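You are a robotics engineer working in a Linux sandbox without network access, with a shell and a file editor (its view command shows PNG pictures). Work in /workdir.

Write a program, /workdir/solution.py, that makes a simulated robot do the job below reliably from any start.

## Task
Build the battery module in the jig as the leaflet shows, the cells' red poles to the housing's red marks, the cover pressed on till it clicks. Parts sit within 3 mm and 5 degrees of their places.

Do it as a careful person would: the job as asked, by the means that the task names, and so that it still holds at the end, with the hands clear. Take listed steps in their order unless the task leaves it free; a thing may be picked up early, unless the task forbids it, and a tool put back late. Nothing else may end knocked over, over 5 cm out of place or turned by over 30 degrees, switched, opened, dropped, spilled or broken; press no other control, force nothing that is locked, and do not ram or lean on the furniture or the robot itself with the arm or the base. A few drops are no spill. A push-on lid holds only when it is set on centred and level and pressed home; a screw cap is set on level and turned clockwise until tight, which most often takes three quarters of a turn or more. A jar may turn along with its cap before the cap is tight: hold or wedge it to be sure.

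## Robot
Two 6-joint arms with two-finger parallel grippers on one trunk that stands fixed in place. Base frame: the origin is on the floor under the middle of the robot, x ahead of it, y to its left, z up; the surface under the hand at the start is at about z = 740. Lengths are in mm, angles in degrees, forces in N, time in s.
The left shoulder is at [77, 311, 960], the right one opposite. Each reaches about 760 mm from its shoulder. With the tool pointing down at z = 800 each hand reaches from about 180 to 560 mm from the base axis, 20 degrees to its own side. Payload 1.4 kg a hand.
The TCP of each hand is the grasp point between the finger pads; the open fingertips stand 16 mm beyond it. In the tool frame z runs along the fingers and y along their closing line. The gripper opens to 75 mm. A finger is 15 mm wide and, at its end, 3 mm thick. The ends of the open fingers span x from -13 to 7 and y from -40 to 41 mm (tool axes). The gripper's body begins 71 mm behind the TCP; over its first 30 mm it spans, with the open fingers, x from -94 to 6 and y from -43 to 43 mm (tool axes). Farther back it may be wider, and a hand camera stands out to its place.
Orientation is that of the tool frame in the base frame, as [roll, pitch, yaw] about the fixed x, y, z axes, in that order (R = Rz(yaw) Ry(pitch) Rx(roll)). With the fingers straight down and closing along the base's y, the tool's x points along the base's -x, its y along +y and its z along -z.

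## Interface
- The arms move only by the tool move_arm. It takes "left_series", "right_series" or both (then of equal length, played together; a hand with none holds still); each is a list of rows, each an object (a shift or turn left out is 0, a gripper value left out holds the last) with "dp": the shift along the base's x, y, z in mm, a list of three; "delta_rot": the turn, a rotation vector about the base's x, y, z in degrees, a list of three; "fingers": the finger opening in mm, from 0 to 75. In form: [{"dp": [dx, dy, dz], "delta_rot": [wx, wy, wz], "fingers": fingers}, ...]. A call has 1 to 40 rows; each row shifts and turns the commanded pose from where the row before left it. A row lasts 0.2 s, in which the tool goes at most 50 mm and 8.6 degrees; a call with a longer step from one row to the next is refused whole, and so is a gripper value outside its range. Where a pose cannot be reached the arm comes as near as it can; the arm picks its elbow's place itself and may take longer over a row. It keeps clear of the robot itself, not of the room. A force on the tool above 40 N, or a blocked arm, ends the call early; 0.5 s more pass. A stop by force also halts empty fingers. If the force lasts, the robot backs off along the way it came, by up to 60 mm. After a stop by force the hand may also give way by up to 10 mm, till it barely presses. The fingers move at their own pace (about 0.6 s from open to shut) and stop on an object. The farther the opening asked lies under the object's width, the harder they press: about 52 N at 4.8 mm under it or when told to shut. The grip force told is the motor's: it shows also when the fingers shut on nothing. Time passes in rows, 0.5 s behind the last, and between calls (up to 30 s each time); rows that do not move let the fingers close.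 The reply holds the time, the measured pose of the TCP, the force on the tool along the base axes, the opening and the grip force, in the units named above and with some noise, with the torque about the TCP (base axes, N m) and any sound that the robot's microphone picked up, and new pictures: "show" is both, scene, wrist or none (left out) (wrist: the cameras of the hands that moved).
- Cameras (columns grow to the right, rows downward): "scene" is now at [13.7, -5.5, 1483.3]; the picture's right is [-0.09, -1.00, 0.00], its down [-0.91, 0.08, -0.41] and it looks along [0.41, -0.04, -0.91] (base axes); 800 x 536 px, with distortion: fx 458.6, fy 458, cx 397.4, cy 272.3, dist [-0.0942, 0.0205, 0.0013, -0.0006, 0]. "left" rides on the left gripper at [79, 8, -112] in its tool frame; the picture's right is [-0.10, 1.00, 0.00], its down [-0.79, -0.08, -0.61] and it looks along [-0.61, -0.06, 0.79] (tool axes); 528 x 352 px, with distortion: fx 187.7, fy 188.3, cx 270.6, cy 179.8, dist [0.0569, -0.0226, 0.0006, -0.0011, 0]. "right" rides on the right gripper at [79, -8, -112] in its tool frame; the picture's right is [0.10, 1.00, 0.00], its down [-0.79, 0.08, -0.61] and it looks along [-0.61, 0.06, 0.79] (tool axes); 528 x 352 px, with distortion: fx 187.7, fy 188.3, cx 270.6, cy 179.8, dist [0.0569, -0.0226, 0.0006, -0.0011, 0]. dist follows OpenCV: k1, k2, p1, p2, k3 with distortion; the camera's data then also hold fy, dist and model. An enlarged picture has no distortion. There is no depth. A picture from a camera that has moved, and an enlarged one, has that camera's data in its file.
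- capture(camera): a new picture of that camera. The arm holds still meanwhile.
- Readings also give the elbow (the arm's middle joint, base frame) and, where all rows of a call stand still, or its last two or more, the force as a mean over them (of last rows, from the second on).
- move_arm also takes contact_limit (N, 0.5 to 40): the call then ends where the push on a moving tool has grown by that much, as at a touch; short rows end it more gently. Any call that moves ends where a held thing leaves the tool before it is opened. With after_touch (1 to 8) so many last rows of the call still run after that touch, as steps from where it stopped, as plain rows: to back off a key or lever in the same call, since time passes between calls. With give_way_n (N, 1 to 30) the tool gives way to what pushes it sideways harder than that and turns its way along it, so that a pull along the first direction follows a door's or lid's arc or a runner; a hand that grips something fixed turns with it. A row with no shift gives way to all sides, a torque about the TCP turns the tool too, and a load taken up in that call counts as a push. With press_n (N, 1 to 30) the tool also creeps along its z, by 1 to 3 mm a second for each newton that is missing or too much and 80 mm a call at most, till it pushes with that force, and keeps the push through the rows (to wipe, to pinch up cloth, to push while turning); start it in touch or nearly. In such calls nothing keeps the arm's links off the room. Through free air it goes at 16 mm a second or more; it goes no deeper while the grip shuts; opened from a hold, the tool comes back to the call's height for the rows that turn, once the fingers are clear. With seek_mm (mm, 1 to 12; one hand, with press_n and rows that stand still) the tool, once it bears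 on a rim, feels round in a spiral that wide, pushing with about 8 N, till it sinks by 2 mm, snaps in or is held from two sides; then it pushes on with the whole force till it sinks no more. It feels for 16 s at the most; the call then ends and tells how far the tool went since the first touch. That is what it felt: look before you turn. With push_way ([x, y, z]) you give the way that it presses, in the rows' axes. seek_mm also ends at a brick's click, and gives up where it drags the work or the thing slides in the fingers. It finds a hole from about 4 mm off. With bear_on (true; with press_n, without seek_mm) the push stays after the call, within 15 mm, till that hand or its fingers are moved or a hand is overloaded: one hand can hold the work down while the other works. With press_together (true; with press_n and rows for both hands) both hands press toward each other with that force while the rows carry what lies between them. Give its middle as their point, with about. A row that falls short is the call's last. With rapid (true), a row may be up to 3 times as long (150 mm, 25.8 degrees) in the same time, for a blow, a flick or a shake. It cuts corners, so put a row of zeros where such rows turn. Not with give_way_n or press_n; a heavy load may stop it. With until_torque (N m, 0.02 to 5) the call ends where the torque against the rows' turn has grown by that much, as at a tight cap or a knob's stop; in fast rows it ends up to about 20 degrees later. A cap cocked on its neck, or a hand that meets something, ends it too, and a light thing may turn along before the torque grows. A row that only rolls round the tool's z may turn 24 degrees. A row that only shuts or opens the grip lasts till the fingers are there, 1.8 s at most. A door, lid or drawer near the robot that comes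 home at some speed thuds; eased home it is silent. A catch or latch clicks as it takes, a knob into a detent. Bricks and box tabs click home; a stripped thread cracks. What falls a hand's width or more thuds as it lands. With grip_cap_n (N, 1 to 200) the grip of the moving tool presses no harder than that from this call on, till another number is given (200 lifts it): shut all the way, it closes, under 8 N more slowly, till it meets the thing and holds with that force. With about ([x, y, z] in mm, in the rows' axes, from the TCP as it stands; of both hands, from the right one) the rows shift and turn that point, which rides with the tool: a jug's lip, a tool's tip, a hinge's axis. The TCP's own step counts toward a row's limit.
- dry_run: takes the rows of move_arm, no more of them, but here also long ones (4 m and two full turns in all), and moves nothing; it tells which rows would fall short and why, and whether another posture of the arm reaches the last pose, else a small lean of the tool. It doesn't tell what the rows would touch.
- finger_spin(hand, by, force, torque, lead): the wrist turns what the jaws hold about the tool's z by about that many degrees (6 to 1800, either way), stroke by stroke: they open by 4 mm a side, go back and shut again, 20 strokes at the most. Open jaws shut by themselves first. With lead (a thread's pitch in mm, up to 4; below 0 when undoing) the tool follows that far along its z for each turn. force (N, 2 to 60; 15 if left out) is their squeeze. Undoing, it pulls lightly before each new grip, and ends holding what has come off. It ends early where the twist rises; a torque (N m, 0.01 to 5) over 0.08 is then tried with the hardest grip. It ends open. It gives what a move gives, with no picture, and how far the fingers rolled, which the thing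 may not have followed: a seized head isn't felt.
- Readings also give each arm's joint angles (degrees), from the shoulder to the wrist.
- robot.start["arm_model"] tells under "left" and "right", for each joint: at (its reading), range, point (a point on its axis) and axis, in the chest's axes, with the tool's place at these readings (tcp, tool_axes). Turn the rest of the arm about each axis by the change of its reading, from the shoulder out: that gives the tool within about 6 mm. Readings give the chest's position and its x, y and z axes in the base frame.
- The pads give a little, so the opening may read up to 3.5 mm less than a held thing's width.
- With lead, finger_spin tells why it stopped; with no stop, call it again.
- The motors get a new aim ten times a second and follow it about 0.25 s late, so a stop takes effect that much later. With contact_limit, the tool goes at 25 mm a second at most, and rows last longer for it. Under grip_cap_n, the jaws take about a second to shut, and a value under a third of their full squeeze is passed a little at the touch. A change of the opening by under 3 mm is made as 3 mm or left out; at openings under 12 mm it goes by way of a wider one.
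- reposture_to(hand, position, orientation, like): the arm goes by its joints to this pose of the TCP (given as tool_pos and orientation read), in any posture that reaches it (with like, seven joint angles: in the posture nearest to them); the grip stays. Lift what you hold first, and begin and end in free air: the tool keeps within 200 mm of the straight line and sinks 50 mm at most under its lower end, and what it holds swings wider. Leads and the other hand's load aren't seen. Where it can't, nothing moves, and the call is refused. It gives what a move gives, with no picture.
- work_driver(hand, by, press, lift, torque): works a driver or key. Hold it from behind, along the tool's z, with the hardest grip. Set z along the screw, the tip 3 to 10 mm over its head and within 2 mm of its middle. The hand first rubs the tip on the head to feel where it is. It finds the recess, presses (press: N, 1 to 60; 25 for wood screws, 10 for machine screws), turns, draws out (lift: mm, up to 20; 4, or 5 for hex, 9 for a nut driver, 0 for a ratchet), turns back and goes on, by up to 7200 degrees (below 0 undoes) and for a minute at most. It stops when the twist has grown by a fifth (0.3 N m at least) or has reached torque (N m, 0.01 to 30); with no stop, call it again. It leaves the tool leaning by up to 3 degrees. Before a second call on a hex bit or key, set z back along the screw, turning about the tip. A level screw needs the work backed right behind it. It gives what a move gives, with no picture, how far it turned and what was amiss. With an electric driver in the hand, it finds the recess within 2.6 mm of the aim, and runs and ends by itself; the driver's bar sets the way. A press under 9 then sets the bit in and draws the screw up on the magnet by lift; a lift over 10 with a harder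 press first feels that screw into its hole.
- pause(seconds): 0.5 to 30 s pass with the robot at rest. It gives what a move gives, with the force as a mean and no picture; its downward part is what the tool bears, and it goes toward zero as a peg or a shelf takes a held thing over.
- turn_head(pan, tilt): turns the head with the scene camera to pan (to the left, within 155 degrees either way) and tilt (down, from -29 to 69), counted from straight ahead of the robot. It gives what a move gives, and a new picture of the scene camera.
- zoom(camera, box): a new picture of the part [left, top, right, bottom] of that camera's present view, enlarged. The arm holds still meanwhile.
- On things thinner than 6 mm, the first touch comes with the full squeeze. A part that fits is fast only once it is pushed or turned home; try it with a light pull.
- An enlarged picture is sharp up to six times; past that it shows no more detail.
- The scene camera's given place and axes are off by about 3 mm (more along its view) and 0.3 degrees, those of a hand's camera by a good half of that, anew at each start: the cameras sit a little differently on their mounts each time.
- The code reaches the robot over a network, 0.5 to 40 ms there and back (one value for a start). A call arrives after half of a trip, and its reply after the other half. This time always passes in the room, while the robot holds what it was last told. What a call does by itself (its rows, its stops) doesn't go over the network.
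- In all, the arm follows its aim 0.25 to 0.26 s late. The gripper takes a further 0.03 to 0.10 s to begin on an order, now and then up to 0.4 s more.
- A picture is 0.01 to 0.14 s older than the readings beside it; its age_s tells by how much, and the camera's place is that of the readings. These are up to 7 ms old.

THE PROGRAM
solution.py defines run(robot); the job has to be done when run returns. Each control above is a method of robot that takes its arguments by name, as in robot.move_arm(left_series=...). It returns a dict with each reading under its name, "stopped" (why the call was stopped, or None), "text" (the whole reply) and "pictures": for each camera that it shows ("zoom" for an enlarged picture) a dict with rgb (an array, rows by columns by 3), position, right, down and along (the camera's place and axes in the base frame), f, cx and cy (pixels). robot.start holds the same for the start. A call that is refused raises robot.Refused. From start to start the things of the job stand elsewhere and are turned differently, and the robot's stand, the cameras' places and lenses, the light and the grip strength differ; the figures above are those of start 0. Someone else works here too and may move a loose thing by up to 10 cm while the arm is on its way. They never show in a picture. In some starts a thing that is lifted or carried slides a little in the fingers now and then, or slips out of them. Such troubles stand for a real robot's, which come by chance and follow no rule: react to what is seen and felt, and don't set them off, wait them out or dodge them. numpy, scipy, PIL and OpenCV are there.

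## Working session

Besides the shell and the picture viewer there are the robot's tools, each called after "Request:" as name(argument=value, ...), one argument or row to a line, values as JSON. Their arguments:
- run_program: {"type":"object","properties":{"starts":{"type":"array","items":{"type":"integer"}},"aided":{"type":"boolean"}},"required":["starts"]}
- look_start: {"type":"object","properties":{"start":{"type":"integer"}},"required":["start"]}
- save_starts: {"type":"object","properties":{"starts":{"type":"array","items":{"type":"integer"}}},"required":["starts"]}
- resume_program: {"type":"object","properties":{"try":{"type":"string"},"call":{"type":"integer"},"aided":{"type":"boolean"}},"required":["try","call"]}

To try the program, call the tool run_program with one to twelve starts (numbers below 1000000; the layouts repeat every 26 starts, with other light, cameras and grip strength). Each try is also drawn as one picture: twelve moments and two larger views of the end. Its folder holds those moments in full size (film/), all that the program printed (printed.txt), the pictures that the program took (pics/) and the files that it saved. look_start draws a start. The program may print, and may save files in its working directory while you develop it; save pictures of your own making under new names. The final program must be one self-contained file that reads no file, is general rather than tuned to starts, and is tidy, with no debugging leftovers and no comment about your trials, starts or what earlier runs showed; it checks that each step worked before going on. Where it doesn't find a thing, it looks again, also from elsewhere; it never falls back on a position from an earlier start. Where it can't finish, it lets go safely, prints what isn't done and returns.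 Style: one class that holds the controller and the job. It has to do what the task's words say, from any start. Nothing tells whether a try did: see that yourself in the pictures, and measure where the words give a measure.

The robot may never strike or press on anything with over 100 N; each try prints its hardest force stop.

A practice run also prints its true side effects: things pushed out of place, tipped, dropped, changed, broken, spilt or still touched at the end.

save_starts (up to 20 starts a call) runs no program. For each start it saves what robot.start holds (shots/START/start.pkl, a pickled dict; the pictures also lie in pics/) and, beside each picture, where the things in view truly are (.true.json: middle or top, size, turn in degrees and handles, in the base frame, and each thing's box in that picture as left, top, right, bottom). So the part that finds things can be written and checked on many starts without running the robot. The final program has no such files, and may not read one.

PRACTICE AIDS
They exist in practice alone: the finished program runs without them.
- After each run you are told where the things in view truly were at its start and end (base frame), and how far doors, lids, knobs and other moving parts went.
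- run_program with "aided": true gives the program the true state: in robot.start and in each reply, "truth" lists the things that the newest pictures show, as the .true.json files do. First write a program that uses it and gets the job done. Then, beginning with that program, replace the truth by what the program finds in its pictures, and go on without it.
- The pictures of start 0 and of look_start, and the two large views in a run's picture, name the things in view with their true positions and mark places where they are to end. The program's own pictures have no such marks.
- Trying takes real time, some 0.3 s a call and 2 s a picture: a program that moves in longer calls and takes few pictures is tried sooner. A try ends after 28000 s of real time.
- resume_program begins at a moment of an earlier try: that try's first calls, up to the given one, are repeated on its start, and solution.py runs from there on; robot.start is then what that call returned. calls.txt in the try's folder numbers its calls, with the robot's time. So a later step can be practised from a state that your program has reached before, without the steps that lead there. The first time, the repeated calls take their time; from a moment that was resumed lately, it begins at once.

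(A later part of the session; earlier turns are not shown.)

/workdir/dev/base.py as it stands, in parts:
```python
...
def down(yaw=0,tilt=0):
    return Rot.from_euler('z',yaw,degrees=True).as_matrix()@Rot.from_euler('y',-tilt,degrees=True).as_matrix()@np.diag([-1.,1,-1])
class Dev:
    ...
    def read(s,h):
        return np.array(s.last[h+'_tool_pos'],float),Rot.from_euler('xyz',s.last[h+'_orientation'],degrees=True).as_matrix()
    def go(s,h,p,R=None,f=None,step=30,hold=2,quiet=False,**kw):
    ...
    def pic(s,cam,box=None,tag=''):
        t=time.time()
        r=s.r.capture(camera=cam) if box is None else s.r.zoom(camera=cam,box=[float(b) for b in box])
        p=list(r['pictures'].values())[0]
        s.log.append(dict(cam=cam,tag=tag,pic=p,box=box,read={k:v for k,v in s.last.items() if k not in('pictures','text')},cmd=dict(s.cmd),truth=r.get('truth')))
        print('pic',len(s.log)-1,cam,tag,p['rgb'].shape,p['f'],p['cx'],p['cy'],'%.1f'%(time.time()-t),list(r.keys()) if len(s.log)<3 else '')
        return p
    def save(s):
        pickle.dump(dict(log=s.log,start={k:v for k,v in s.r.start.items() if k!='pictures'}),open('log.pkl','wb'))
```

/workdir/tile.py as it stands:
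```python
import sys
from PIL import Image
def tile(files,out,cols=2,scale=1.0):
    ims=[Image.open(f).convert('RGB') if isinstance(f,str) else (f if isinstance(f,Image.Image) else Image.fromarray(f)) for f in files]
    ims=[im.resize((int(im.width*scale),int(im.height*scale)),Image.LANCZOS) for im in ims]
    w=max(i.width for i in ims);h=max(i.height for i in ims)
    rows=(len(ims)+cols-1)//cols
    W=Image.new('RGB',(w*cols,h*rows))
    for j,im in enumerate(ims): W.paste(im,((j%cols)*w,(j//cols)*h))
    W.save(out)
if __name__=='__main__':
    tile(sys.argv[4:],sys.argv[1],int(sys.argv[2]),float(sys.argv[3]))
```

Request:
run_program(
  starts=[0],
  aided=true,
)

```text
start 0: the program ran to its end; ended at 98 s after 91 calls; force stops 0; side effects: none; picture: runs/005_start0/film.png
truly, at the start (base frame, mm): prismatic cell middle [519.0, 278.0, 783.0], turned -116.0 degrees; prismatic cell middle [395.0, 202.0, 783.0], turned -117.0 degrees; prismatic cell middle [371.0, 62.0, 783.0], turned -69.0 degrees; prismatic cell middle [461.0, 120.0, 783.0], turned -109.0 degrees; cell separator middle [620.0, 231.0, 777.0], turned -90.0 degrees; cell separator middle [620.0, 184.0, 777.0], turned -90.0 degrees; cell separator middle [620.0, 139.0, 777.0], turned -90.0 degrees; pole frame middle [630.0, -196.0, 746.0], turned -92.0 degrees; sense board middle [529.0, -245.0, 762.0], turned -90.0 degrees; bus bar middle [490.0, -237.0, 757.0], turned -91.0 degrees; bus bar middle [479.0, -295.0, 757.0], turned -90.0 degrees; bus bar middle [482.0, -361.0, 757.0], turned -93.0 degrees; red terminal pillar middle [529.0, -330.0, 764.0], turned -90.0 degrees; black terminal pillar middle [529.0, -380.0, 764.0], turned -90.0 degrees; vented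 cover middle [693.0, -406.0, 777.0], turned -74.0 degrees
truly, at the end (base frame, mm): prismatic cell middle [519.0, 278.0, 783.0], turned -116.0 degrees; prismatic cell middle [395.0, 202.0, 783.0], turned -117.0 degrees; prismatic cell middle [371.0, 62.0, 783.0], turned -69.0 degrees; prismatic cell middle [461.0, 120.0, 783.0], turned -109.0 degrees; cell separator middle [620.0, 231.0, 777.0], turned -90.0 degrees; cell separator middle [620.0, 184.0, 777.0], turned -90.0 degrees; cell separator middle [620.0, 139.0, 777.0], turned -90.0 degrees; pole frame middle [630.0, -196.0, 746.0], turned -92.0 degrees; sense board middle [529.0, -245.0, 762.0], turned -90.0 degrees; bus bar middle [490.0, -237.0, 757.0], turned -91.0 degrees; bus bar middle [479.0, -295.0, 757.0], turned -90.0 degrees; bus bar middle [482.0, -361.0, 757.0], turned -93.0 degrees; red terminal pillar middle [529.0, -330.0, 764.0], turned -90.0 degrees; vented cover middle [693.0, -406.0, 777.0], turned -74.0 degrees; four-cell housing middle [515.0, -51.0, 799.0], turned -90.0 degrees
   3.7] [-0.04 -0.4  28.2 ] F [0.1, 0.6, -2.7] j [3.8, 13.7, 0.0, 95.2, 70.8, 90.1, 12.0] None 0.7
l 73.3 cmd [265. 450. 990.] err [-110.5  149.8    9.3] [ 0.62 -0.36 29.  ] F [-3.0, -5.4, -3.3] j [-67.5, 16.3, 0.0, 81.5, 81.6, 90.1, -38.5] None 1.4
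r 76.9 cmd [515. -50. 920.] err [-42.6 -65.8  11.4] [  0.84  -0.52 -15.2 ] F [-10.8, -5.3, -2.3] j [28.0, 52.7, 0.0, 39.1, 87.3, 89.6, -46.8] None 1.9
pic 18 right  (354, 528, 3) 283.6 264.1 234.4 0.6 
pic 19 scene  (536, 800, 3) 458.6 397.4 272.3 0.9 
r 77.9 cmd [ 630. -196.  900.] err [-137.9   50.9   26.6] [  0.72  -0.7  -14.9 ] F [-8.0, -3.7, -1.0] j [23.9, 54.6, 0.0, 36.6, 87.8, 89.8, -51.2] None 0.4
r 79.6 cmd [ 630. -196.  800.] err [-138.2   53.1   28.9] [  0.55  -0.47 -14.5 ] F [0.8, 0.1, 3.0] j [24.2, 54.4, 0.0, 59.4, 65.5, 89.8, -51.3] None 0.8
pic 20 right  (354, 528, 3) 283.6 264.1 234.4 0.5 
pic 21 scene  (536, 800, 3) 458.6 397.4 272.3 1.0 
r 83.1 cmd [ 630. -196.  800.] err [-141.1   53.4   23.9] [  0.03   1.11 -13.2 ] F [8.9, 4.5, -1.4] j [17.2, 59.7, 0.0, 50.8, 70.5, 89.5, 30.4] None 2.0
pic 22 right  (354, 528, 3) 283.6 264.1 234.4 0.6 
r 84.7 cmd [ 630. -196.  880.] err [-138.6   50.6   22.2] [ -0.25  -0.37 -13.4 ] F [5.9, 1.6, -0.4] j [17.1, 59.4, 0.0, 33.3, 87.1, 90.4, 30.5] None 0.9
r 85.7 cmd [ 693. -406.  870.] err [-191.   226.6   34.5] [ -0.27  -0.92 -28.3 ] F [-9.9, -2.1, -2.9] j [13.1, 59.8, 0.0, 32.0, 87.6, 90.6, 25.5] None 0.5
pic 23 right  (354, 528, 3) 283.6 264.1 234.4 0.9 
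r 88.7 cmd [ 693. -406.  870.] err [-193.5  223.4   30.9] [  0.    -0.42 -28.  ] F [5.3, 1.9, -0.2] j [18.8, 54.0, 0.0, 43.8, 81.9, 90.2, -43.2] None 1.4
pic 24 right  (354, 528, 3) 283.6 264.1 234.4 0.5 
r 91.2 cmd [ 529. -245.  870.] err [-193.1  225.2   31.3] [  0.39  -0.09 -26.7 ] F [5.7, 6.0, 0.2] j [47.2, 38.0, 0.0, 71.7, 69.9, 89.9, -16.1] None 1.1
r 92.6 cmd [ 529. -245.  820.] err [-192.3  225.6   34.8] [  0.93  -0.43 -27.  ] F [0.2, -0.1, 2.5] j [47.1, 39.8, 0.0, 79.4, 59.9, 89.9, -15.9] None 0.9
pic 25 right  (354, 528, 3) 283.6 264.1 234.4 0.4 
r 96.0 cmd [ 529. -270.  820.] err [-194.   225.    32.1] [ -0.73  -0.03 -26.8 ] F [4.9, 4.6, -0.5] j [37.0, 31.9, 0.0, 93.2, 55.5, 90.5, 63.8] None 1.5
pic 26 right  (354, 528, 3) 283.6 264.1 234.4 0.5 
r 97.5 cmd [ 529. -340.  820.] err [-193.7  225.9   32.1] [ -0.76  -0.12 -28.1 ] F [4.2, 1.7, -2.4] j [28.0, 24.3, 0.0, 104.8, 51.3, 90.7, 56.1] None 0.7
pic 27 right  (354, 528, 3) 283.6 264.1 234.4 0.8 
pic 28 scene  (536, 800, 3) 458.6 397.4 272.3 0.9
```

```bash
cd /workdir; ls runs/005*; cat runs/005*/printed.txt | cut -c1-220
```

```text
calls.txt
film
film.png
log.pkl
pics
printed.txt
solution.py
pic 0 scene  (536, 800, 3) 458.6 397.4 272.3 0.7 ['stopped', 'text', 'taken', 'truth', 'pictures']
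l 4.4 cmd [515. -20. 960.] err [-81.3 147.    6.5] [-0.71 -0.5  29.1 ] F [-9.2, 5.1, -3.4] j [28.1, 42.4, 0.0, 49.4, 87.4, 89.8, -32.8] None 1.5
l 5.6 cmd [515. -20. 960.] err [-81.9 147.1   7. ] [-0.54 -0.35 29.  ] F [-8.7, 3.7, -4.2] j [28.1, 42.5, 0.0, 49.1, 87.8, 89.8, -32.9] None 0.5
l 6.7 cmd [515. -20. 960.] err [-81.9 147.1   7. ] [-0.54 -0.35 29.  ] F [-8.0, 4.4, -3.2] j [28.1, 42.5, 0.0, 49.1, 87.8, 89.8, -32.9] None 0.5
pic 1 left  (352, 528, 3) 187.7 270.6 179.8 0.9 ['stopped', 'text', 'taken', 'truth', 'pictures']
pic 2 left  (354, 528, 3) 177.1 274.0 184.0 0.4 
pic 3 left  (354, 528, 3) 339.1 264.5 246.2 0.4 
pic 4 scene  (536, 800, 3) 458.6 397.4 272.3 0.8 
l 8.4 cmd [515. -50. 900.] err [-81.5 149.8   9.1] [-0.22  0.05 28.  ] F [0.6, 0.4, 1.4] j [31.2, 45.5, 0.0, 57.2, 77.2, 89.9, -30.8] None 0.7
pic 5 left  (354, 528, 3) 283.6 264.1 234.4 0.4 
l 9.6 cmd [516. -50. 900.] err [-81.8 149.9   8.2] [-0.22  0.05 28.1 ] F [-7.2, 5.1, -1.7] j [31.1, 45.7, 0.0, 57.0, 77.2, 89.9, -30.8] None 0.5
l 10.7 cmd [517. -50. 900.] err [-82.7 149.8   8.2] [-0.22  0.05 28.1 ] F [-7.8, 4.1, -1.8] j [31.1, 45.7, 0.0, 57.0, 77.2, 89.9, -30.8] None 0.5
l 11.9 cmd [518. -50. 900.] err [-81.7 149.2   7.9] [-0.29 -0.07 28.1 ] F [-9.3, 4.2, -1.5] j [31.1, 46.2, 0.0, 56.4, 77.2, 89.9, -30.8] None 0.5
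l 13.0 cmd [519. -50. 900.] err [-81.1 149.3   7.7] [-0.37 -0.2  28.2 ] F [-7.4, 4.8, -1.5] j [30.9, 46.4, 0.0, 56.0, 77.2, 89.9, -30.8] None 0.8
l 14.1 cmd [520. -50. 900.] err [-81.3 148.9   7.6] [-0.47 -0.22 28.3 ] F [-7.9, 4.6, -2.2] j [30.9, 46.5, 0.0, 55.7, 77.3, 89.9, -30.8] None 0.5
l 15.3 cmd [521. -50. 900.] err [-80.4 149.1   7.6] [-0.44 -0.32 28.4 ] F [-8.5, 5.3, -2.5] j [30.8, 47.0, 0.0, 55.0, 77.5, 89.9, -30.8] None 0.5
l 16.4 cmd [520. -50. 900.] err [-80.7 149.4   6.7] [-0.37 -0.2  28.4 ] F [-1.4, 0.3, -0.3] j [30.8, 46.9, 0.0, 55.4, 77.4, 89.9, -30.8] None 0.5
l 17.6 cmd [519. -50. 900.] err [-81.1 149.6   5.7] [-0.12  0.07 28.3 ] F [4.7, -4.2, 1.0] j [30.9, 46.8, 0.0, 55.7, 77.4, 89.9, -30.8] None 0.5
l 18.7 cmd [518. -50. 900.] err [-82.3 150.5   4.7] [ 0.12  0.34 28.2 ] F [8.9, -4.4, 0.4] j [31.0, 46.6, 0.0, 56.4, 77.3, 89.9, -30.8] None 0.8
l 19.8 cmd [517. -50. 900.] err [-81.7 150.5   4.6] [ 0.12  0.34 28.2 ] F [7.8, -4.8, 1.7] j [31.0, 46.5, 0.0, 56.6, 77.2, 89.9, -30.8] None 0.5
l 21.0 cmd [516. -50. 900.] err [-82.2 150.1   4.6] [ 0.22  0.37 28.1 ] F [9.2, -5.7, 1.9] j [31.1, 46.1, 0.0, 57.2, 77.0, 89.9, -30.8] None 0.5
l 22.1 cmd [515. -50. 900.] err [-81.5 150.3   4.6] [ 0.12  0.34 28.1 ] F [9.3, -4.7, 0.8] j [31.1, 46.0, 0.0, 57.4, 76.9, 89.9, -30.8] None 0.5
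l 23.3 cmd [515. -49. 900.] err [-82.1 150.3   5.3] [ 0.12  0.34 28.2 ] F [8.6, -5.6, 1.7] j [31.0, 45.7, 0.0, 57.7, 76.9, 89.9, -30.8] None 0.5
l 24.4 cmd [515. -48. 900.] err [-82.4 150.5   5.4] [ 0.12  0.34 28.3 ] F [2.5, -1.1, 0.0] j [30.9, 45.5, 0.0, 58.2, 76.7, 89.9, -30.8] None 0.8
l 25.5 cmd [515. -47. 900.] err [-82.  150.2   5.5] [ 0.12  0.34 28.3 ] F [8.0, -4.3, 1.2] j [30.8, 45.5, 0.0, 58.2, 76.7, 89.9, -30.8] None 0.5
l 26.7 cmd [515. -46. 900.] err [-81.5 149.6   4.7] [ 0.15  0.25 28.4 ] F [8.0, -4.9, 0.9] j [30.8, 45.4, 0.0, 58.4, 76.4, 89.9, -30.8] None 0.5
l 27.8 cmd [515. -45. 900.] err [-82.1 148.7   4.8] [ 0.15  0.25 28.4 ] F [8.2, -5.8, 1.7] j [30.8, 45.2, 0.0, 58.8, 76.3, 89.9, -30.8] None 0.5
l 29.0 cmd [515. -44. 900.] err [-82.  149.3   4.7] [ 0.15  0.25 28.6 ] F [8.3, -5.3, 0.7] j [30.6, 45.1, 0.0, 59.0, 76.2, 89.9, -30.8] None 0.5
l 30.1 cmd [515. -45. 900.] err [-82.  150.1   4.7] [ 0.15  0.25 28.6 ] F [0.6, -0.4, -1.8] j [30.6, 45.2, 0.0, 58.9, 76.2, 89.9, -30.8] None 0.9
l 31.2 cmd [515. -46. 900.] err [-81.5 150.    5.5] [-0.02  0.1  28.5 ] F [-3.4, 2.2, -2.8] j [30.7, 45.2, 0.0, 58.6, 76.3, 89.9, -30.8] None 0.5
l 32.4 cmd [515. -47. 900.] err [-81.4 150.5   5.4] [-0.02  0.1  28.4 ] F [-0.5, 1.0, -1.5] j [30.8, 45.2, 0.0, 58.6, 76.2, 89.9, -30.8] None 0.5
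l 33.5 cmd [515. -48. 900.] err [-81.  150.4   6.1] [-0.2  -0.05 28.3 ] F [-4.6, 4.0, -2.3] j [30.9, 45.2, 0.0, 58.4, 76.3, 89.9, -30.8] None 0.5
l 34.7 cmd [515. -49. 900.] err [-79.6 149.6   8. ] [-0.44 -0.32 28.3 ] F [-7.7, 5.7, -1.4] j [31.0, 45.3, 0.0, 57.7, 76.4, 89.9, -30.8] None 0.5
l 35.8 cmd [515. -50. 900.] err [-80.1 149.5   7.7] [-0.44 -0.32 28.1 ] F [-8.0, 5.3, -1.7] j [31.1, 45.4, 0.0, 57.7, 76.4, 89.9, -30.8] None 0.9
l 36.9 cmd [515. -50. 901.] err [-80.3 149.6   6.9] [-0.44 -0.32 28.1 ] F [-5.1, 3.3, -0.2] j [31.1, 45.3, 0.0, 57.7, 76.4, 89.9, -30.8] None 0.6
l 38.1 cmd [515. -50. 902.] err [-79.7 149.8   7.7] [-0.44 -0.32 28.1 ] F [-6.4, 4.1, -1.1] j [31.1, 45.4, 0.0, 57.2, 76.8, 89.9, -30.8] None 0.5
l 39.2 cmd [515. -50. 903.] err [-80.2 150.    7. ] [-0.44 -0.32 28.1 ] F [-6.0, 3.3, -2.5] j [31.1, 45.4, 0.0, 57.2, 77.0, 89.9, -30.8] None 0.6
l 40.4 cmd [515. -50. 904.] err [-79.9 150.1   7.1] [-0.44 -0.32 28.1 ] F [-4.8, 2.2, -1.3] j [31.1, 45.4, 0.0, 56.9, 77.2, 89.9, -30.8] None 0.6
l 41.5 cmd [515. -50. 905.] err [-79.7 150.    7.6] [-0.44 -0.32 28.2 ] F [-8.3, 4.4, -2.2] j [31.0, 45.4, 0.0, 56.4, 77.6, 89.9, -30.8] None 0.9
l 42.6 cmd [515. -50. 906.] err [-79.8 149.5   7.5] [-0.44 -0.32 28.1 ] F [-7.8, 6.4, -2.2] j [31.1, 45.5, 0.0, 56.3, 77.7, 89.9, -30.8] None 0.6
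l 43.8 cmd [515. -50. 905.] err [-79.3 149.5   8.4] [-0.54 -0.34 28.1 ] F [-1.6, 1.9, 0.9] j [31.1, 45.5, 0.0, 56.1, 77.7, 89.9, -30.8] None 0.5
l 44.9 cmd [515. -50. 904.] err [-80.2 149.2   8.5] [-0.34 -0.29 28.  ] F [-0.3, 0.1, 1.6] j [31.2, 45.6, 0.0, 56.3, 77.7, 89.9, -30.8] None 0.5
l 46.1 cmd [515. -50. 903.] err [-80.  149.6   9.4] [-0.37 -0.2  28.1 ] F [-1.1, 0.9, 1.7] j [31.1, 45.6, 0.0, 56.3, 77.7, 89.9, -30.8] None 0.5
l 47.2 cmd [515. -50. 902.] err [-81.  149.7   8.6] [-0.2  -0.05 28.1 ] F [1.0, -0.1, 1.5] j [31.2, 45.5, 0.0, 56.8, 77.4, 89.9, -30.8] None 0.9
l 48.3 cmd [515. -50. 901.] err [-80.9 149.8   9.4] [-0.2  -0.05 28.1 ] F [-3.7, 2.2, 0.7] j [31.2, 45.6, 0.0, 56.8, 77.4, 89.9, -30.8] None 0.6
l 49.5 cmd [515. -50. 900.] err [-80.6 149.8   9.6] [-0.27 -0.17 28.1 ] F [0.3, 0.1, 2.7] j [31.2, 45.6, 0.0, 57.0, 77.2, 89.9, -30.7] None 0.6
l 50.8 cmd [515. -50. 900.] err [-81.1 150.3   8.9] [-0.22  0.05 28.2 ] F [2.9, -1.0, 2.4] j [31.1, 45.5, 0.0, 57.2, 77.1, 89.9, -30.7] None 0.6
pic 6 left  (352, 528, 3) 187.7 270.6 179.8 0.5 
l 52.6 cmd [515. -50. 900.] err [-80.9 150.5   6. ] [-0.2  -0.05 28.2 ] F [5.2, -3.1, 1.3] j [31.1, 45.4, 0.0, 58.0, 76.3, 89.9, -30.7] None 0.8
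pic 7 left  (352, 528, 3) 187.7 270.6 179.8 0.8 
l 54.4 cmd [515. -50. 900.] err [-80.9 150.6   5.9] [-0.2  -0.05 28.2 ] F [6.1, -4.8, 0.8] j [31.1, 45.4, 0.0, 58.1, 76.3, 89.9, -30.7] None 0.8
pic 8 left  (352, 528, 3) 187.7 270.6 179.8 0.5 
pic 9 scene  (536, 800, 3) 458.6 397.4 272.3 0.8 
pic 10 left  (354, 528, 3) 479.8 265.2 201.4 0.3 
l 57.8 cmd [530. -50. 900.] err [-83.  150.1   5.1] [ 0.44  0.32 27.9 ] F [10.8, -4.3, 1.6] j [22.9, 46.7, 0.0, 56.0, 77.8, 90.1, 50.8] None 1.5
pic 11 left  (354, 528, 3) 283.6 264.1 234.4 0.5 
pic 12 scene  (536, 800, 3) 458.6 397.4 272.3 0.9 
l 58.9 cmd [590. -50. 900.] err [-105.3  147.1    8.4] [-0.48 -0.96 28.99] F [-4.9, 1.2, 0.0] j [21.4, 59.2, 0.0, 32.2, 87.6, 90.2, 50.5] None 0.5
pic 13 left  (354, 528, 3) 284.1 263.8 263.7 0.4 
l 61.4 cmd [620. 184. 900.] err [-107.5  151.6    7.1] [ 0.4  -0.73 29.1 ] F [-2.5, -0.1, 0.8] j [-6.4, 58.1, 0.0, 34.7, 86.6, 90.5, 22.6] None 1.1
pic 14 left  (354, 528, 3) 283.6 264.1 234.4 0.5 
pic 15 scene  (536, 800, 3) 458.6 397.4 272.3 0.8 
l 65.0 cmd [461. 120. 880.] err [-111.8  151.3    5.5] [ 0.1   0.01 29.2 ] F [5.3, -0.8, 1.0] j [13.1, 12.5, 0.0, 112.7, 54.9, 90.1, -57.8] None 1.5
pic 16 left  (354, 528, 3) 283.6 264.1 234.4 0.5 
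l 68.2 cmd [461. 120. 860.] err [-109.8  151.3    7.5] [-0.03 -0.3  28.1 ] F [0.9, -0.7, 0.4] j [3.9, 18.5, 0.0, 109.2, 52.0, 90.1, 11.9] None 1.3
pic 17 left  (354, 528, 3) 283.6 264.1 234.4 0.7 
l 69.8 cmd [461. 120. 950.] err [-110.   151.3    3.7] [-0.04 -0.4  28.2 ] F [0.1, 0.6, -2.7] j [3.8, 13.7, 0.0, 95.2, 70.8, 90.1, 12.0] None 0.7
l 73.3 cmd [265. 450. 990.] err [-110.5  149.8    9.3] [ 0.62 -0.36 29.  ] F [-3.0, -5.4, -3.3] j [-67.5, 16.3, 0.0, 81.5, 81.6, 90.1, -38.5] None 1.4
r 76.9 cmd [515. -50. 920.] err [-42.6 -65.8  11.4] [  0.84  -0.52 -15.2 ] F [-10.8, -5.3, -2.3] j [28.0, 52.7, 0.0, 39.1, 87.3, 89.6, -46.8] None 1.9
pic 18 right  (354, 528, 3) 283.6 264.1 234.4 0.6 
pic 19 scene  (536, 800, 3) 458.6 397.4 272.3 0.9 
r 77.9 cmd [ 630. -196.  900.] err [-137.9   50.9   26.6] [  0.72  -0.7  -14.9 ] F [-8.0, -3.7, -1.0] j [23.9, 54.6, 0.0, 36.6, 87.8, 89.8, -51.2] None 0.4
r 79.6 cmd [ 630. -196.  800.] err [-138.2   53.1   28.9] [  0.55  -0.47 -14.5 ] F [0.8, 0.1, 3.0] j [24.2, 54.4, 0.0, 59.4, 65.5, 89.8, -51.3] None 0.8
pic 20 right  (354, 528, 3) 283.6 264.1 234.4 0.5 
pic 21 scene  (536, 800, 3) 458.6 397.4 272.3 1.0 
r 83.1 cmd [ 630. -196.  800.] err [-141.1   53.4   23.9] [  0.03   1.11 -13.2 ] F [8.9, 4.5, -1.4] j [17.2, 59.7, 0.0, 50.8, 70.5, 89.5, 30.4] None 2.0
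pic 22 right  (354, 528, 3) 283.6 264.1 234.4 0.6 
r 84.7 cmd [ 630. -196.  880.] err [-138.6   50.6   22.2] [ -0.25  -0.37 -13.4 ] F [5.9, 1.6, -0.4] j [17.1, 59.4, 0.0, 33.3, 87.1, 90.4, 30.5] None 0.9
r 85.7 cmd [ 693. -406.  870.] err [-191.   226.6   34.5] [ -0.27  -0.92 -28.3 ] F [-9.9, -2.1, -2.9] j [13.1, 59.8, 0.0, 32.0, 87.6, 90.6, 25.5] None 0.5
pic 23 right  (354, 528, 3) 283.6 264.1 234.4 0.9 
r 88.7 cmd [ 693. -406.  870.] err [-193.5  223.4   30.9] [  0.    -0.42 -28.  ] F [5.3, 1.9, -0.2] j [18.8, 54.0, 0.0, 43.8, 81.9, 90.2, -43.2] None 1.4
pic 24 right  (354, 528, 3) 283.6 264.1 234.4 0.5 
r 91.2 cmd [ 529. -245.  870.] err [-193.1  225.2   31.3] [  0.39  -0.09 -26.7 ] F [5.7, 6.0, 0.2] j [47.2, 38.0, 0.0, 71.7, 69.9, 89.9, -16.1] None 1.1
r 92.6 cmd [ 529. -245.  820.] err [-192.3  225.6   34.8] [  0.93  -0.43 -27.  ] F [0.2, -0.1, 2.5] j [47.1, 39.8, 0.0, 79.4, 59.9, 89.9, -15.9] None 0.9
pic 25 right  (354, 528, 3) 283.6 264.1 234.4 0.4 
r 96.0 cmd [ 529. -270.  820.] err [-194.   225.    32.1] [ -0.73  -0.03 -26.8 ] F [4.9, 4.6, -0.5] j [37.0, 31.9, 0.0, 93.2, 55.5, 90.5, 63.8] None 1.5
pic 26 right  (354, 528, 3) 283.6 264.1 234.4 0.5 
r 97.5 cmd [ 529. -340.  820.] err [-193.7  225.9   32.1] [ -0.76  -0.12 -28.1 ] F [4.2, 1.7, -2.4] j [28.0, 24.3, 0.0, 104.8, 51.3, 90.7, 56.1] None 0.7
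pic 27 right  (354, 528, 3) 283.6 264.1 234.4 0.8 
pic 28 scene  (536, 800, 3) 458.6 397.4 272.3 0.9 
```

```bash
cd /workdir; cat >> dev/base.py <<'EOF'
def ik(h,p,R):
    s=1 if h=='right' else -1
    M=np.diag([1,s,1.]); p=M@np.array(p,float); x=M@R[:,0]; z=M@R[:,2]
    w=p-44.2*x-166.2*z-np.array([60,-300,960.])
    q1=np.arctan2(w[1],w[0]); er=np.array([np.cos(q1),np.sin(q1),0]); et=np.array([-er[1],er[0],0])
    pitch=np.arctan2(z@er,z[2])%(2*np.pi)
    side=np.arcsin(z@et)
    r=w@er-20-74*np.sin(pitch); hh=w[2]-74*np.cos(pitch)
    c=(r*r+hh*hh-264**2-252.24**2)/(2*264*252.24)
    if c>1: return None
    e=np.arccos(c); q2=np.arctan2(r,hh)-np.arctan2(252.24*np.sin(e),264+252.24*np.cos(e))
    q3=e+np.radians(13.76)
    x0=er*np.cos(pitch)-np.array([0,0,1])*np.sin(pitch)
    q6=np.arctan2(np.cross(x0,x)@z,x0@x)
    return np.degrees([q1,q2,q3,pitch-q2-q3,np.pi/2-side,q6])
EOF
python3 - <<'EOF'
import sys; sys.path.insert(0,'/workdir/dev')
from base import *
L=pickle.load(open('/workdir/runs/005_start0/log.pkl','rb'))
for e in L['log'][::4]:
    for h in ('left','right'):
        r=e['read']; print(ik(h,r[h+'_tool_pos'],Rot.from_euler('xyz',r[h+'_orientation'],degrees=True).as_matrix())-np.delete(r[h+'_joint angles'],2),r[h+'_width'],end=' ')
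    print()
def rng(h,p,yaw):
    ok=[]
    for t in range(-30,75,1):
        q=ik(h,p,down(yaw,t))
        if q is not None and q[2]>32 and abs(q[3])<84 and abs(q[5])<114: ok.append(t)
    return (ok[0],ok[-1]) if ok else None
for y in (-10,-37,-64,-91):
    for z in (825,870):
        print(y,z,'R90',rng('right',[515,y,z],90),'R-90',rng('right',[515,y,z],-90),'L-90',rng('left',[515,y,z],-90),'L0',rng('left',[515,y,z],0),'R0',rng('right',[515,y,z],0),rng('right',[532,y,z],0))
print(rng('left',[515,-77,900],0),rng('right',[515,-50,950],0),rng('right',[769,-327,815],0),rng('right',[769,-327,880],0),rng('right',[488,-50,880],90),rng('right',[488,-50,850],90),rng('left',[620,139,830],0))
EOF
```

```text
[-0.02  0.06 -0.06 -0.07 -0.09 -0.02] 75.0 [-0.03  0.07 -0.04 -0.02 -0.04 -0.03] 75.0 
[ 0.04  0.05 -0.06 -0.    0.04  0.04] 75.0 [ 0.03  0.08 -0.05 -0.02 -0.04  0.03] 75.0 
[-0.03  0.12 -0.16  0.06 -0.   -0.03] 0.0 [ 0.07  0.07 -0.04 -0.02 -0.04 -0.03] 75.0 
[-0.03  0.01  0.11 -0.11  0.06 -0.03] 75.0 [ 0.07  0.07 -0.04 -0.02 -0.04 -0.03] 75.0 
[ 0.    0.01 -0.04 -0.02 -0.02  0.1 ] 75.0 [ 0.07  0.07 -0.04 -0.02 -0.04 -0.03] 75.0 
[ 0.04  0.01 -0.03  0.01 -0.02  0.04] 75.0 [ 0.02 -0.    0.04 -0.03 -0.02  0.02] 75.0 
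[ 0.05 -0.06  0.03  0.02 -0.02  0.05] 75.0 [ 0.05  0.08 -0.1  -0.03  0.02  0.05] 75.0 
[ 0.05 -0.05  0.02  0.02 -0.02 -0.05] 75.0 [ 0.01  0.04 -0.02 -0.   -0.06  0.01] 75.0 
-10 825 R90 (20, 74) R-90 (-30, -22) L-90 (25, 74) L0 (20, 74) R0 (17, 74) (21, 74)
-10 870 R90 (26, 74) R-90 (-30, -22) L-90 (30, 74) L0 (23, 74) R0 (20, 74) (24, 74)
-37 825 R90 (15, 74) R-90 (-30, -7) L-90 (30, 74) L0 (25, 74) R0 (13, 74) (17, 74)
-37 870 R90 (20, 74) R-90 (-30, -7) L-90 (35, 74) L0 (28, 74) R0 (16, 74) (20, 74)
-64 825 R90 (8, 74) R-90 (-30, 3) L-90 (36, 74) L0 (30, 74) R0 (10, 74) (13, 74)
-64 870 R90 (14, 74) R-90 (-30, 3) L-90 (40, 74) L0 (33, 74) R0 (13, 74) (17, 74)
-91 825 R90 (2, 74) R-90 (-30, 11) L-90 (41, 74) L0 (36, 74) R0 (6, 74) (10, 74)
-91 870 R90 (8, 74) R-90 (-30, 8) L-90 (44, 74) L0 (39, 74) R0 (10, 74) (14, 74)
(39, 74) (23, 74) (59, 74) (61, 74) (8, 74) (4, 74) (27, 74)
```

```bash
cd /workdir; cat >> dev/base.py <<'EOF'
CAMR={'left':np.array([[-0.0975,0.9952,0],[-0.7905,-0.0775,-0.6075],[-0.6046,-0.0592,0.7943]]).T,'right':np.array([[0.0975,0.9952,0],[-0.7905,0.0775,-0.6075],[-0.6046,0.0592,0.7943]]).T}
CAMP={'left':np.array([79,8,-112.]),'right':np.array([79,-8,-112.])}
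def zoomat(d,cam,P,rad,tag='',pad=0):
    P=np.array(P,float)
    if cam=='scene':
        s=d.scene; c=s['position']; R=np.array([s['right'],s['down'],s['along']]).T; W,H=800,536
    else:
        p,Q=d.read(cam); c=p+Q@CAMP[cam]; R=Q@CAMR[cam]; s=d.r.start['pictures'][cam]; W,H=528,352
    v=R.T@(P-c); u=v[:2]/v[2]; r2=u@u; u=u*(1+s['dist'][0]*r2+s['dist'][1]*r2*r2)*s['f']+[s['cx'],s['cy']]
    w=min(W/2,rad/v[2]*s['f']+pad); hh=w*H/W
    u=np.clip(u,[w,hh],[W-w,H-hh])
    return d.pic(cam,[u[0]-w,u[1]-hh,u[0]+w,u[1]+hh],tag)
def goj(d,h,p,R,**kw):
    q=ik(h,p,R); assert q is not None and abs(q[3])<87 and abs(q[5])<117 and q[2]>22,(h,p,q)
    d.go(h,p,R,**kw)
EOF
cat dev/base.py > solution.py; cat >> solution.py <<'EOF'
def run(robot):
    d=Dev(robot)
    d.last=robot.turn_head(pan=0,tilt=52)
    d.scene=d.pic('scene')
    for P,r,t in [([515,-50,790],115,'housing'),([620,184,770],95,'rack'),([630,-196,746],80,'frame'),([693,-406,777],95,'cover'),([510,-250,755],80,'tray'),([510,-350,755],80,'tray'),([461,120,783],80,'cell'),([371,62,783],80,'cell')]:
        zoomat(d,'scene',P,r,t)
    h='right'
    def v(p,yaw,t,*targets,**kw):
        goj(d,h,p,down(yaw,t),**kw)
        for P,r,tag in targets: zoomat(d,h,P,r,tag,pad=12)
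    HO=([515,-50,790],120,'housing'); FR=([630,-196,746],65,'frame'); CO=([693,-406,785],85,'cover'); BO=([529,-245,760],50,'board'); BA=([479,-295,755],25,'bar'); PI=([529,-355,764],35,'pillar'); TR=([510,-300,755],130,'tray')
    v([450,-300,900],0,20)
    v([480,-290,810],0,20,BA,BO,PI,TR)
    v([440,-290,790],0,45,BA,BO,PI,TR)
    v([540,-270,810],0,15,BA,BO,PI,TR)
    v([520,-310,820],80,10,BA,BO,PI,TR)
    v([570,-230,810],70,30,FR)
    v([600,-200,810],0,35,FR)
    v([570,-200,830],0,50,FR)
    v([600,-300,880],0,50)
    v([600,-400,850],0,45,CO)
    v([660,-400,860],0,45,CO)
    v([600,-310,850],-50,45,CO)
    v([500,-200,920],30,30)
    v([490,-150,880],90,25,HO)
    v([490,-60,900],90,20,HO)
    v([490,-60,900],0,15,HO)
    v([430,-60,900],0,15,HO)
    v([430,-150,900],50,45)
    v([430,-150,830],50,45,HO)
    v([380,-180,900],90,45,f=75)
    h='left'
    CE=([461,120,785],65,'cell'); RA=([620,184,770],95,'rack')
    v([400,200,930],0,10)
    v([461,120,870],0,10,CE)
    v([461,150,870],-100,10,CE)
    v([500,184,900],0,40)
    v([590,184,870],0,35,RA)
    v([500,60,900],-80,40,HO)
    v([360,0,920],-90,0,HO)
    for yaw,f in [(-90,75),(-90,20),(-90,0),(0,0),(0,75),(60,75)]:
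        v([380,0,900],yaw,0,f=f,hold=4)
        zoomat(d,'right',[380,0,945],120,'hand',10); zoomat(d,'right',[380,0,905],45,'hand',15); zoomat(d,'scene',[380,0,930],100,'hand'); d.pic('left',[100,60,440,290],'self')
    d.save()
EOF
cat > dev/mock.py <<'EOF'
import sys,pickle,numpy as np,io,contextlib
sys.path.insert(0,'/workdir')
import solution
class R:
    start=pickle.load(open('/workdir/shots/0/start.pkl','rb'))
    def __getattr__(s,k): return lambda **kw: s.start
with contextlib.redirect_stdout(io.StringIO()): solution.run(R())
EOF
cd /tmp; python3 /workdir/dev/mock.py
```

```text
(no output)
```

Request:
run_program(
  starts=[0],
  aided=true,
)

```text
start 0: the program ran to its end; ended at 79 s after 99 calls; force stops 0; side effects: none; picture: runs/006_start0/film.png
truly, at the start (base frame, mm): prismatic cell middle [519.0, 278.0, 783.0], turned -116.0 degrees; prismatic cell middle [395.0, 202.0, 783.0], turned -117.0 degrees; prismatic cell middle [371.0, 62.0, 783.0], turned -69.0 degrees; prismatic cell middle [461.0, 120.0, 783.0], turned -109.0 degrees; cell separator middle [620.0, 231.0, 777.0], turned -90.0 degrees; cell separator middle [620.0, 184.0, 777.0], turned -90.0 degrees; cell separator middle [620.0, 139.0, 777.0], turned -90.0 degrees; pole frame middle [630.0, -196.0, 746.0], turned -92.0 degrees; sense board middle [529.0, -245.0, 762.0], turned -90.0 degrees; bus bar middle [490.0, -237.0, 757.0], turned -91.0 degrees; bus bar middle [479.0, -295.0, 757.0], turned -90.0 degrees; bus bar middle [482.0, -361.0, 757.0], turned -93.0 degrees; red terminal pillar middle [529.0, -330.0, 764.0], turned -90.0 degrees; black terminal pillar middle [529.0, -380.0, 764.0], turned -90.0 degrees; vented cover middle [693.0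, -406.0, 777.0], turned -74.0 degrees
truly, at the end (base frame, mm): prismatic cell middle [519.0, 278.0, 783.0], turned -116.0 degrees; prismatic cell middle [395.0, 202.0, 783.0], turned -117.0 degrees; prismatic cell middle [371.0, 62.0, 783.0], turned -69.0 degrees; prismatic cell middle [461.0, 120.0, 783.0], turned -109.0 degrees; cell separator middle [620.0, 231.0, 777.0], turned -90.0 degrees; cell separator middle [620.0, 184.0, 777.0], turned -90.0 degrees; cell separator middle [620.0, 139.0, 777.0], turned -90.0 degrees; pole frame middle [630.0, -196.0, 746.0], turned -92.0 degrees; sense board middle [529.0, -245.0, 762.0], turned -90.0 degrees; bus bar middle [490.0, -237.0, 757.0], turned -91.0 degrees; bus bar middle [479.0, -295.0, 757.0], turned -90.0 degrees; bus bar middle [482.0, -361.0, 757.0], turned -93.0 degrees; red terminal pillar middle [529.0, -330.0, 764.0], turned -90.0 degrees; black terminal pillar middle [529.0, -380.0, 764.0], turned -90.0 degrees; vented cover middle [693.0, -406.0, 777.0], turned -74.0 degrees; four-cell housing middle [515.0, -50.0, 799.0], turned -90.0 degrees
[ 0.08 -0.45  0.89] F [-8.9, 1.8, -2.2] j [21.5, 37.0, 0.0, 77.6, 40.9, 57.4, -50.4] None 1.2
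pic 39 left housing (354, 528, 3) 526.6 275.7 345.8 0.6 
l 64.3 cmd [360.   0. 920.] err [ 0.5 -2.7  0.1] [-0.8 -0.1 -0.5] F [-5.8, 7.3, -2.3] j [49.0, 44.2, 0.0, 57.0, 78.2, 89.5, -41.6] None 0.9
pic 40 left housing (354, 528, 3) 512.0 -46.5 298.8 0.8 
l 65.8 cmd [380.   0. 900.] err [-2.3 -1.4  0.1] [-0.3  0.3  0.5] F [-6.8, 7.5, -1.2] j [47.2, 48.4, 0.0, 54.2, 77.4, 89.6, -42.3] None 0.6
pic 41 right hand (354, 528, 3) 604.0 286.9 49.8 0.8 
pic 42 right hand (354, 528, 3) 1186.6 299.2 77.3 0.7 
pic 43 scene hand (538, 800, 3) 2645.5 398.3 -22.2 1.1 
pic 44 left self (354, 528, 3) 295.0 264.1 184.4 0.6 
l 67.9 cmd [380.   0. 900.] err [-2.  -0.9 -1.4] [-0.3  0.2  0.5] F [-2.3, 2.3, -0.3] j [47.1, 48.3, 0.0, 54.7, 76.9, 89.6, -42.3] None 0.7
pic 45 right hand (354, 528, 3) 604.0 286.9 49.8 0.6 
pic 46 right hand (354, 528, 3) 1186.6 299.2 77.3 0.6 
pic 47 scene hand (538, 800, 3) 2645.5 398.3 -22.2 1.2 
pic 48 left self (354, 528, 3) 295.0 264.1 184.4 0.6 
l 69.8 cmd [380.   0. 900.] err [-1.  -2.7 -0.3] [-0.3 -0.2  0.4] F [-6.2, 7.4, -1.7] j [47.3, 48.5, 0.0, 54.1, 77.0, 89.9, -42.3] None 0.7
pic 49 right hand (354, 528, 3) 604.0 286.9 49.6 0.9 
pic 50 right hand (354, 528, 3) 1188.1 299.5 76.6 0.6 
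pic 51 scene hand (538, 800, 3) 2645.5 398.3 -22.2 1.2 
pic 52 left self (354, 528, 3) 295.0 264.1 184.4 0.6 
l 73.7 cmd [380.   0. 900.] err [-0.6  0.1 -2.6] [ 0.2  0.3 -0.4] F [8.3, -6.7, 0.8] j [39.5, 49.4, 0.0, 53.1, 77.9, 89.9, 39.2] None 1.4
pic 53 right hand (354, 528, 3) 604.0 286.9 49.6 0.6 
pic 54 right hand (354, 528, 3) 1188.1 299.5 76.6 0.6 
pic 55 scene hand (538, 800, 3) 2645.5 398.3 -22.2 1.3 
pic 56 left self (354, 528, 3) 295.0 264.1 184.4 0.7 
l 76.0 cmd [380.   0. 900.] err [-0.9  0.2 -2.4] [ 0.2  0.3 -0.4] F [7.6, -6.4, 1.0] j [39.6, 49.3, 0.0, 53.2, 77.9, 90.0, 39.2] None 0.8
pic 57 right hand (354, 528, 3) 604.0 286.9 49.6 0.9 
pic 58 right hand (354, 528, 3) 1188.1 299.5 76.6 0.6 
pic 59 scene hand (538, 800, 3) 2645.5 398.3 -22.2 1.2 
pic 60 left self (354, 528, 3) 295.0 264.1 184.4 0.6 
l 79.1 cmd [380.   0. 900.] err [-1.9 -0.2 -3.1] [ 0.25  0.43 -0.6 ] F [4.5, -3.8, -0.6] j [37.6, 37.8, 0.0, 73.2, 69.6, 89.9, 97.0] None 1.1
pic 61 right hand (354, 528, 3) 604.0 286.9 49.6 0.6 
pic 62 right hand (354, 528, 3) 1188.1 299.5 76.6 0.6 
pic 63 scene hand (538, 800, 3) 2645.5 398.3 -22.2 1.2 
pic 64 left self (354, 528, 3) 295.0 264.1 184.4 0.7
```

```bash
cd /workdir; cat > dev/sheet.py <<'EOF'
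import sys,pickle,glob,cv2,numpy as np
sys.path.insert(0,'/workdir')
from tile import tile
def load(n): return pickle.load(open(glob.glob(f'/workdir/runs/{int(n):03d}_*/log.pkl')[0],'rb'))
if __name__=='__main__':
    L=load(sys.argv[1])['log']; ims=[]
    sel=sys.argv[5:]
    for i,e in enumerate(L):
        if e['tag'] in sel or str(i) in sel:
            im=e['pic']['rgb'].copy()
            if im.shape[1]>600: im=cv2.resize(im,(528,354),interpolation=cv2.INTER_AREA)
            cv2.putText(im,str(i),(3,15),0,0.5,(255,255,0)); ims.append(im)
    tile(ims,'/workdir/pics/'+sys.argv[2]+'.png',int(sys.argv[3]),float(sys.argv[4]))
EOF
python3 dev/sheet.py 6 a 4 0.85 hand self; python3 dev/sheet.py 6 b 3 1.1 housing
```

```text
(no output)
```

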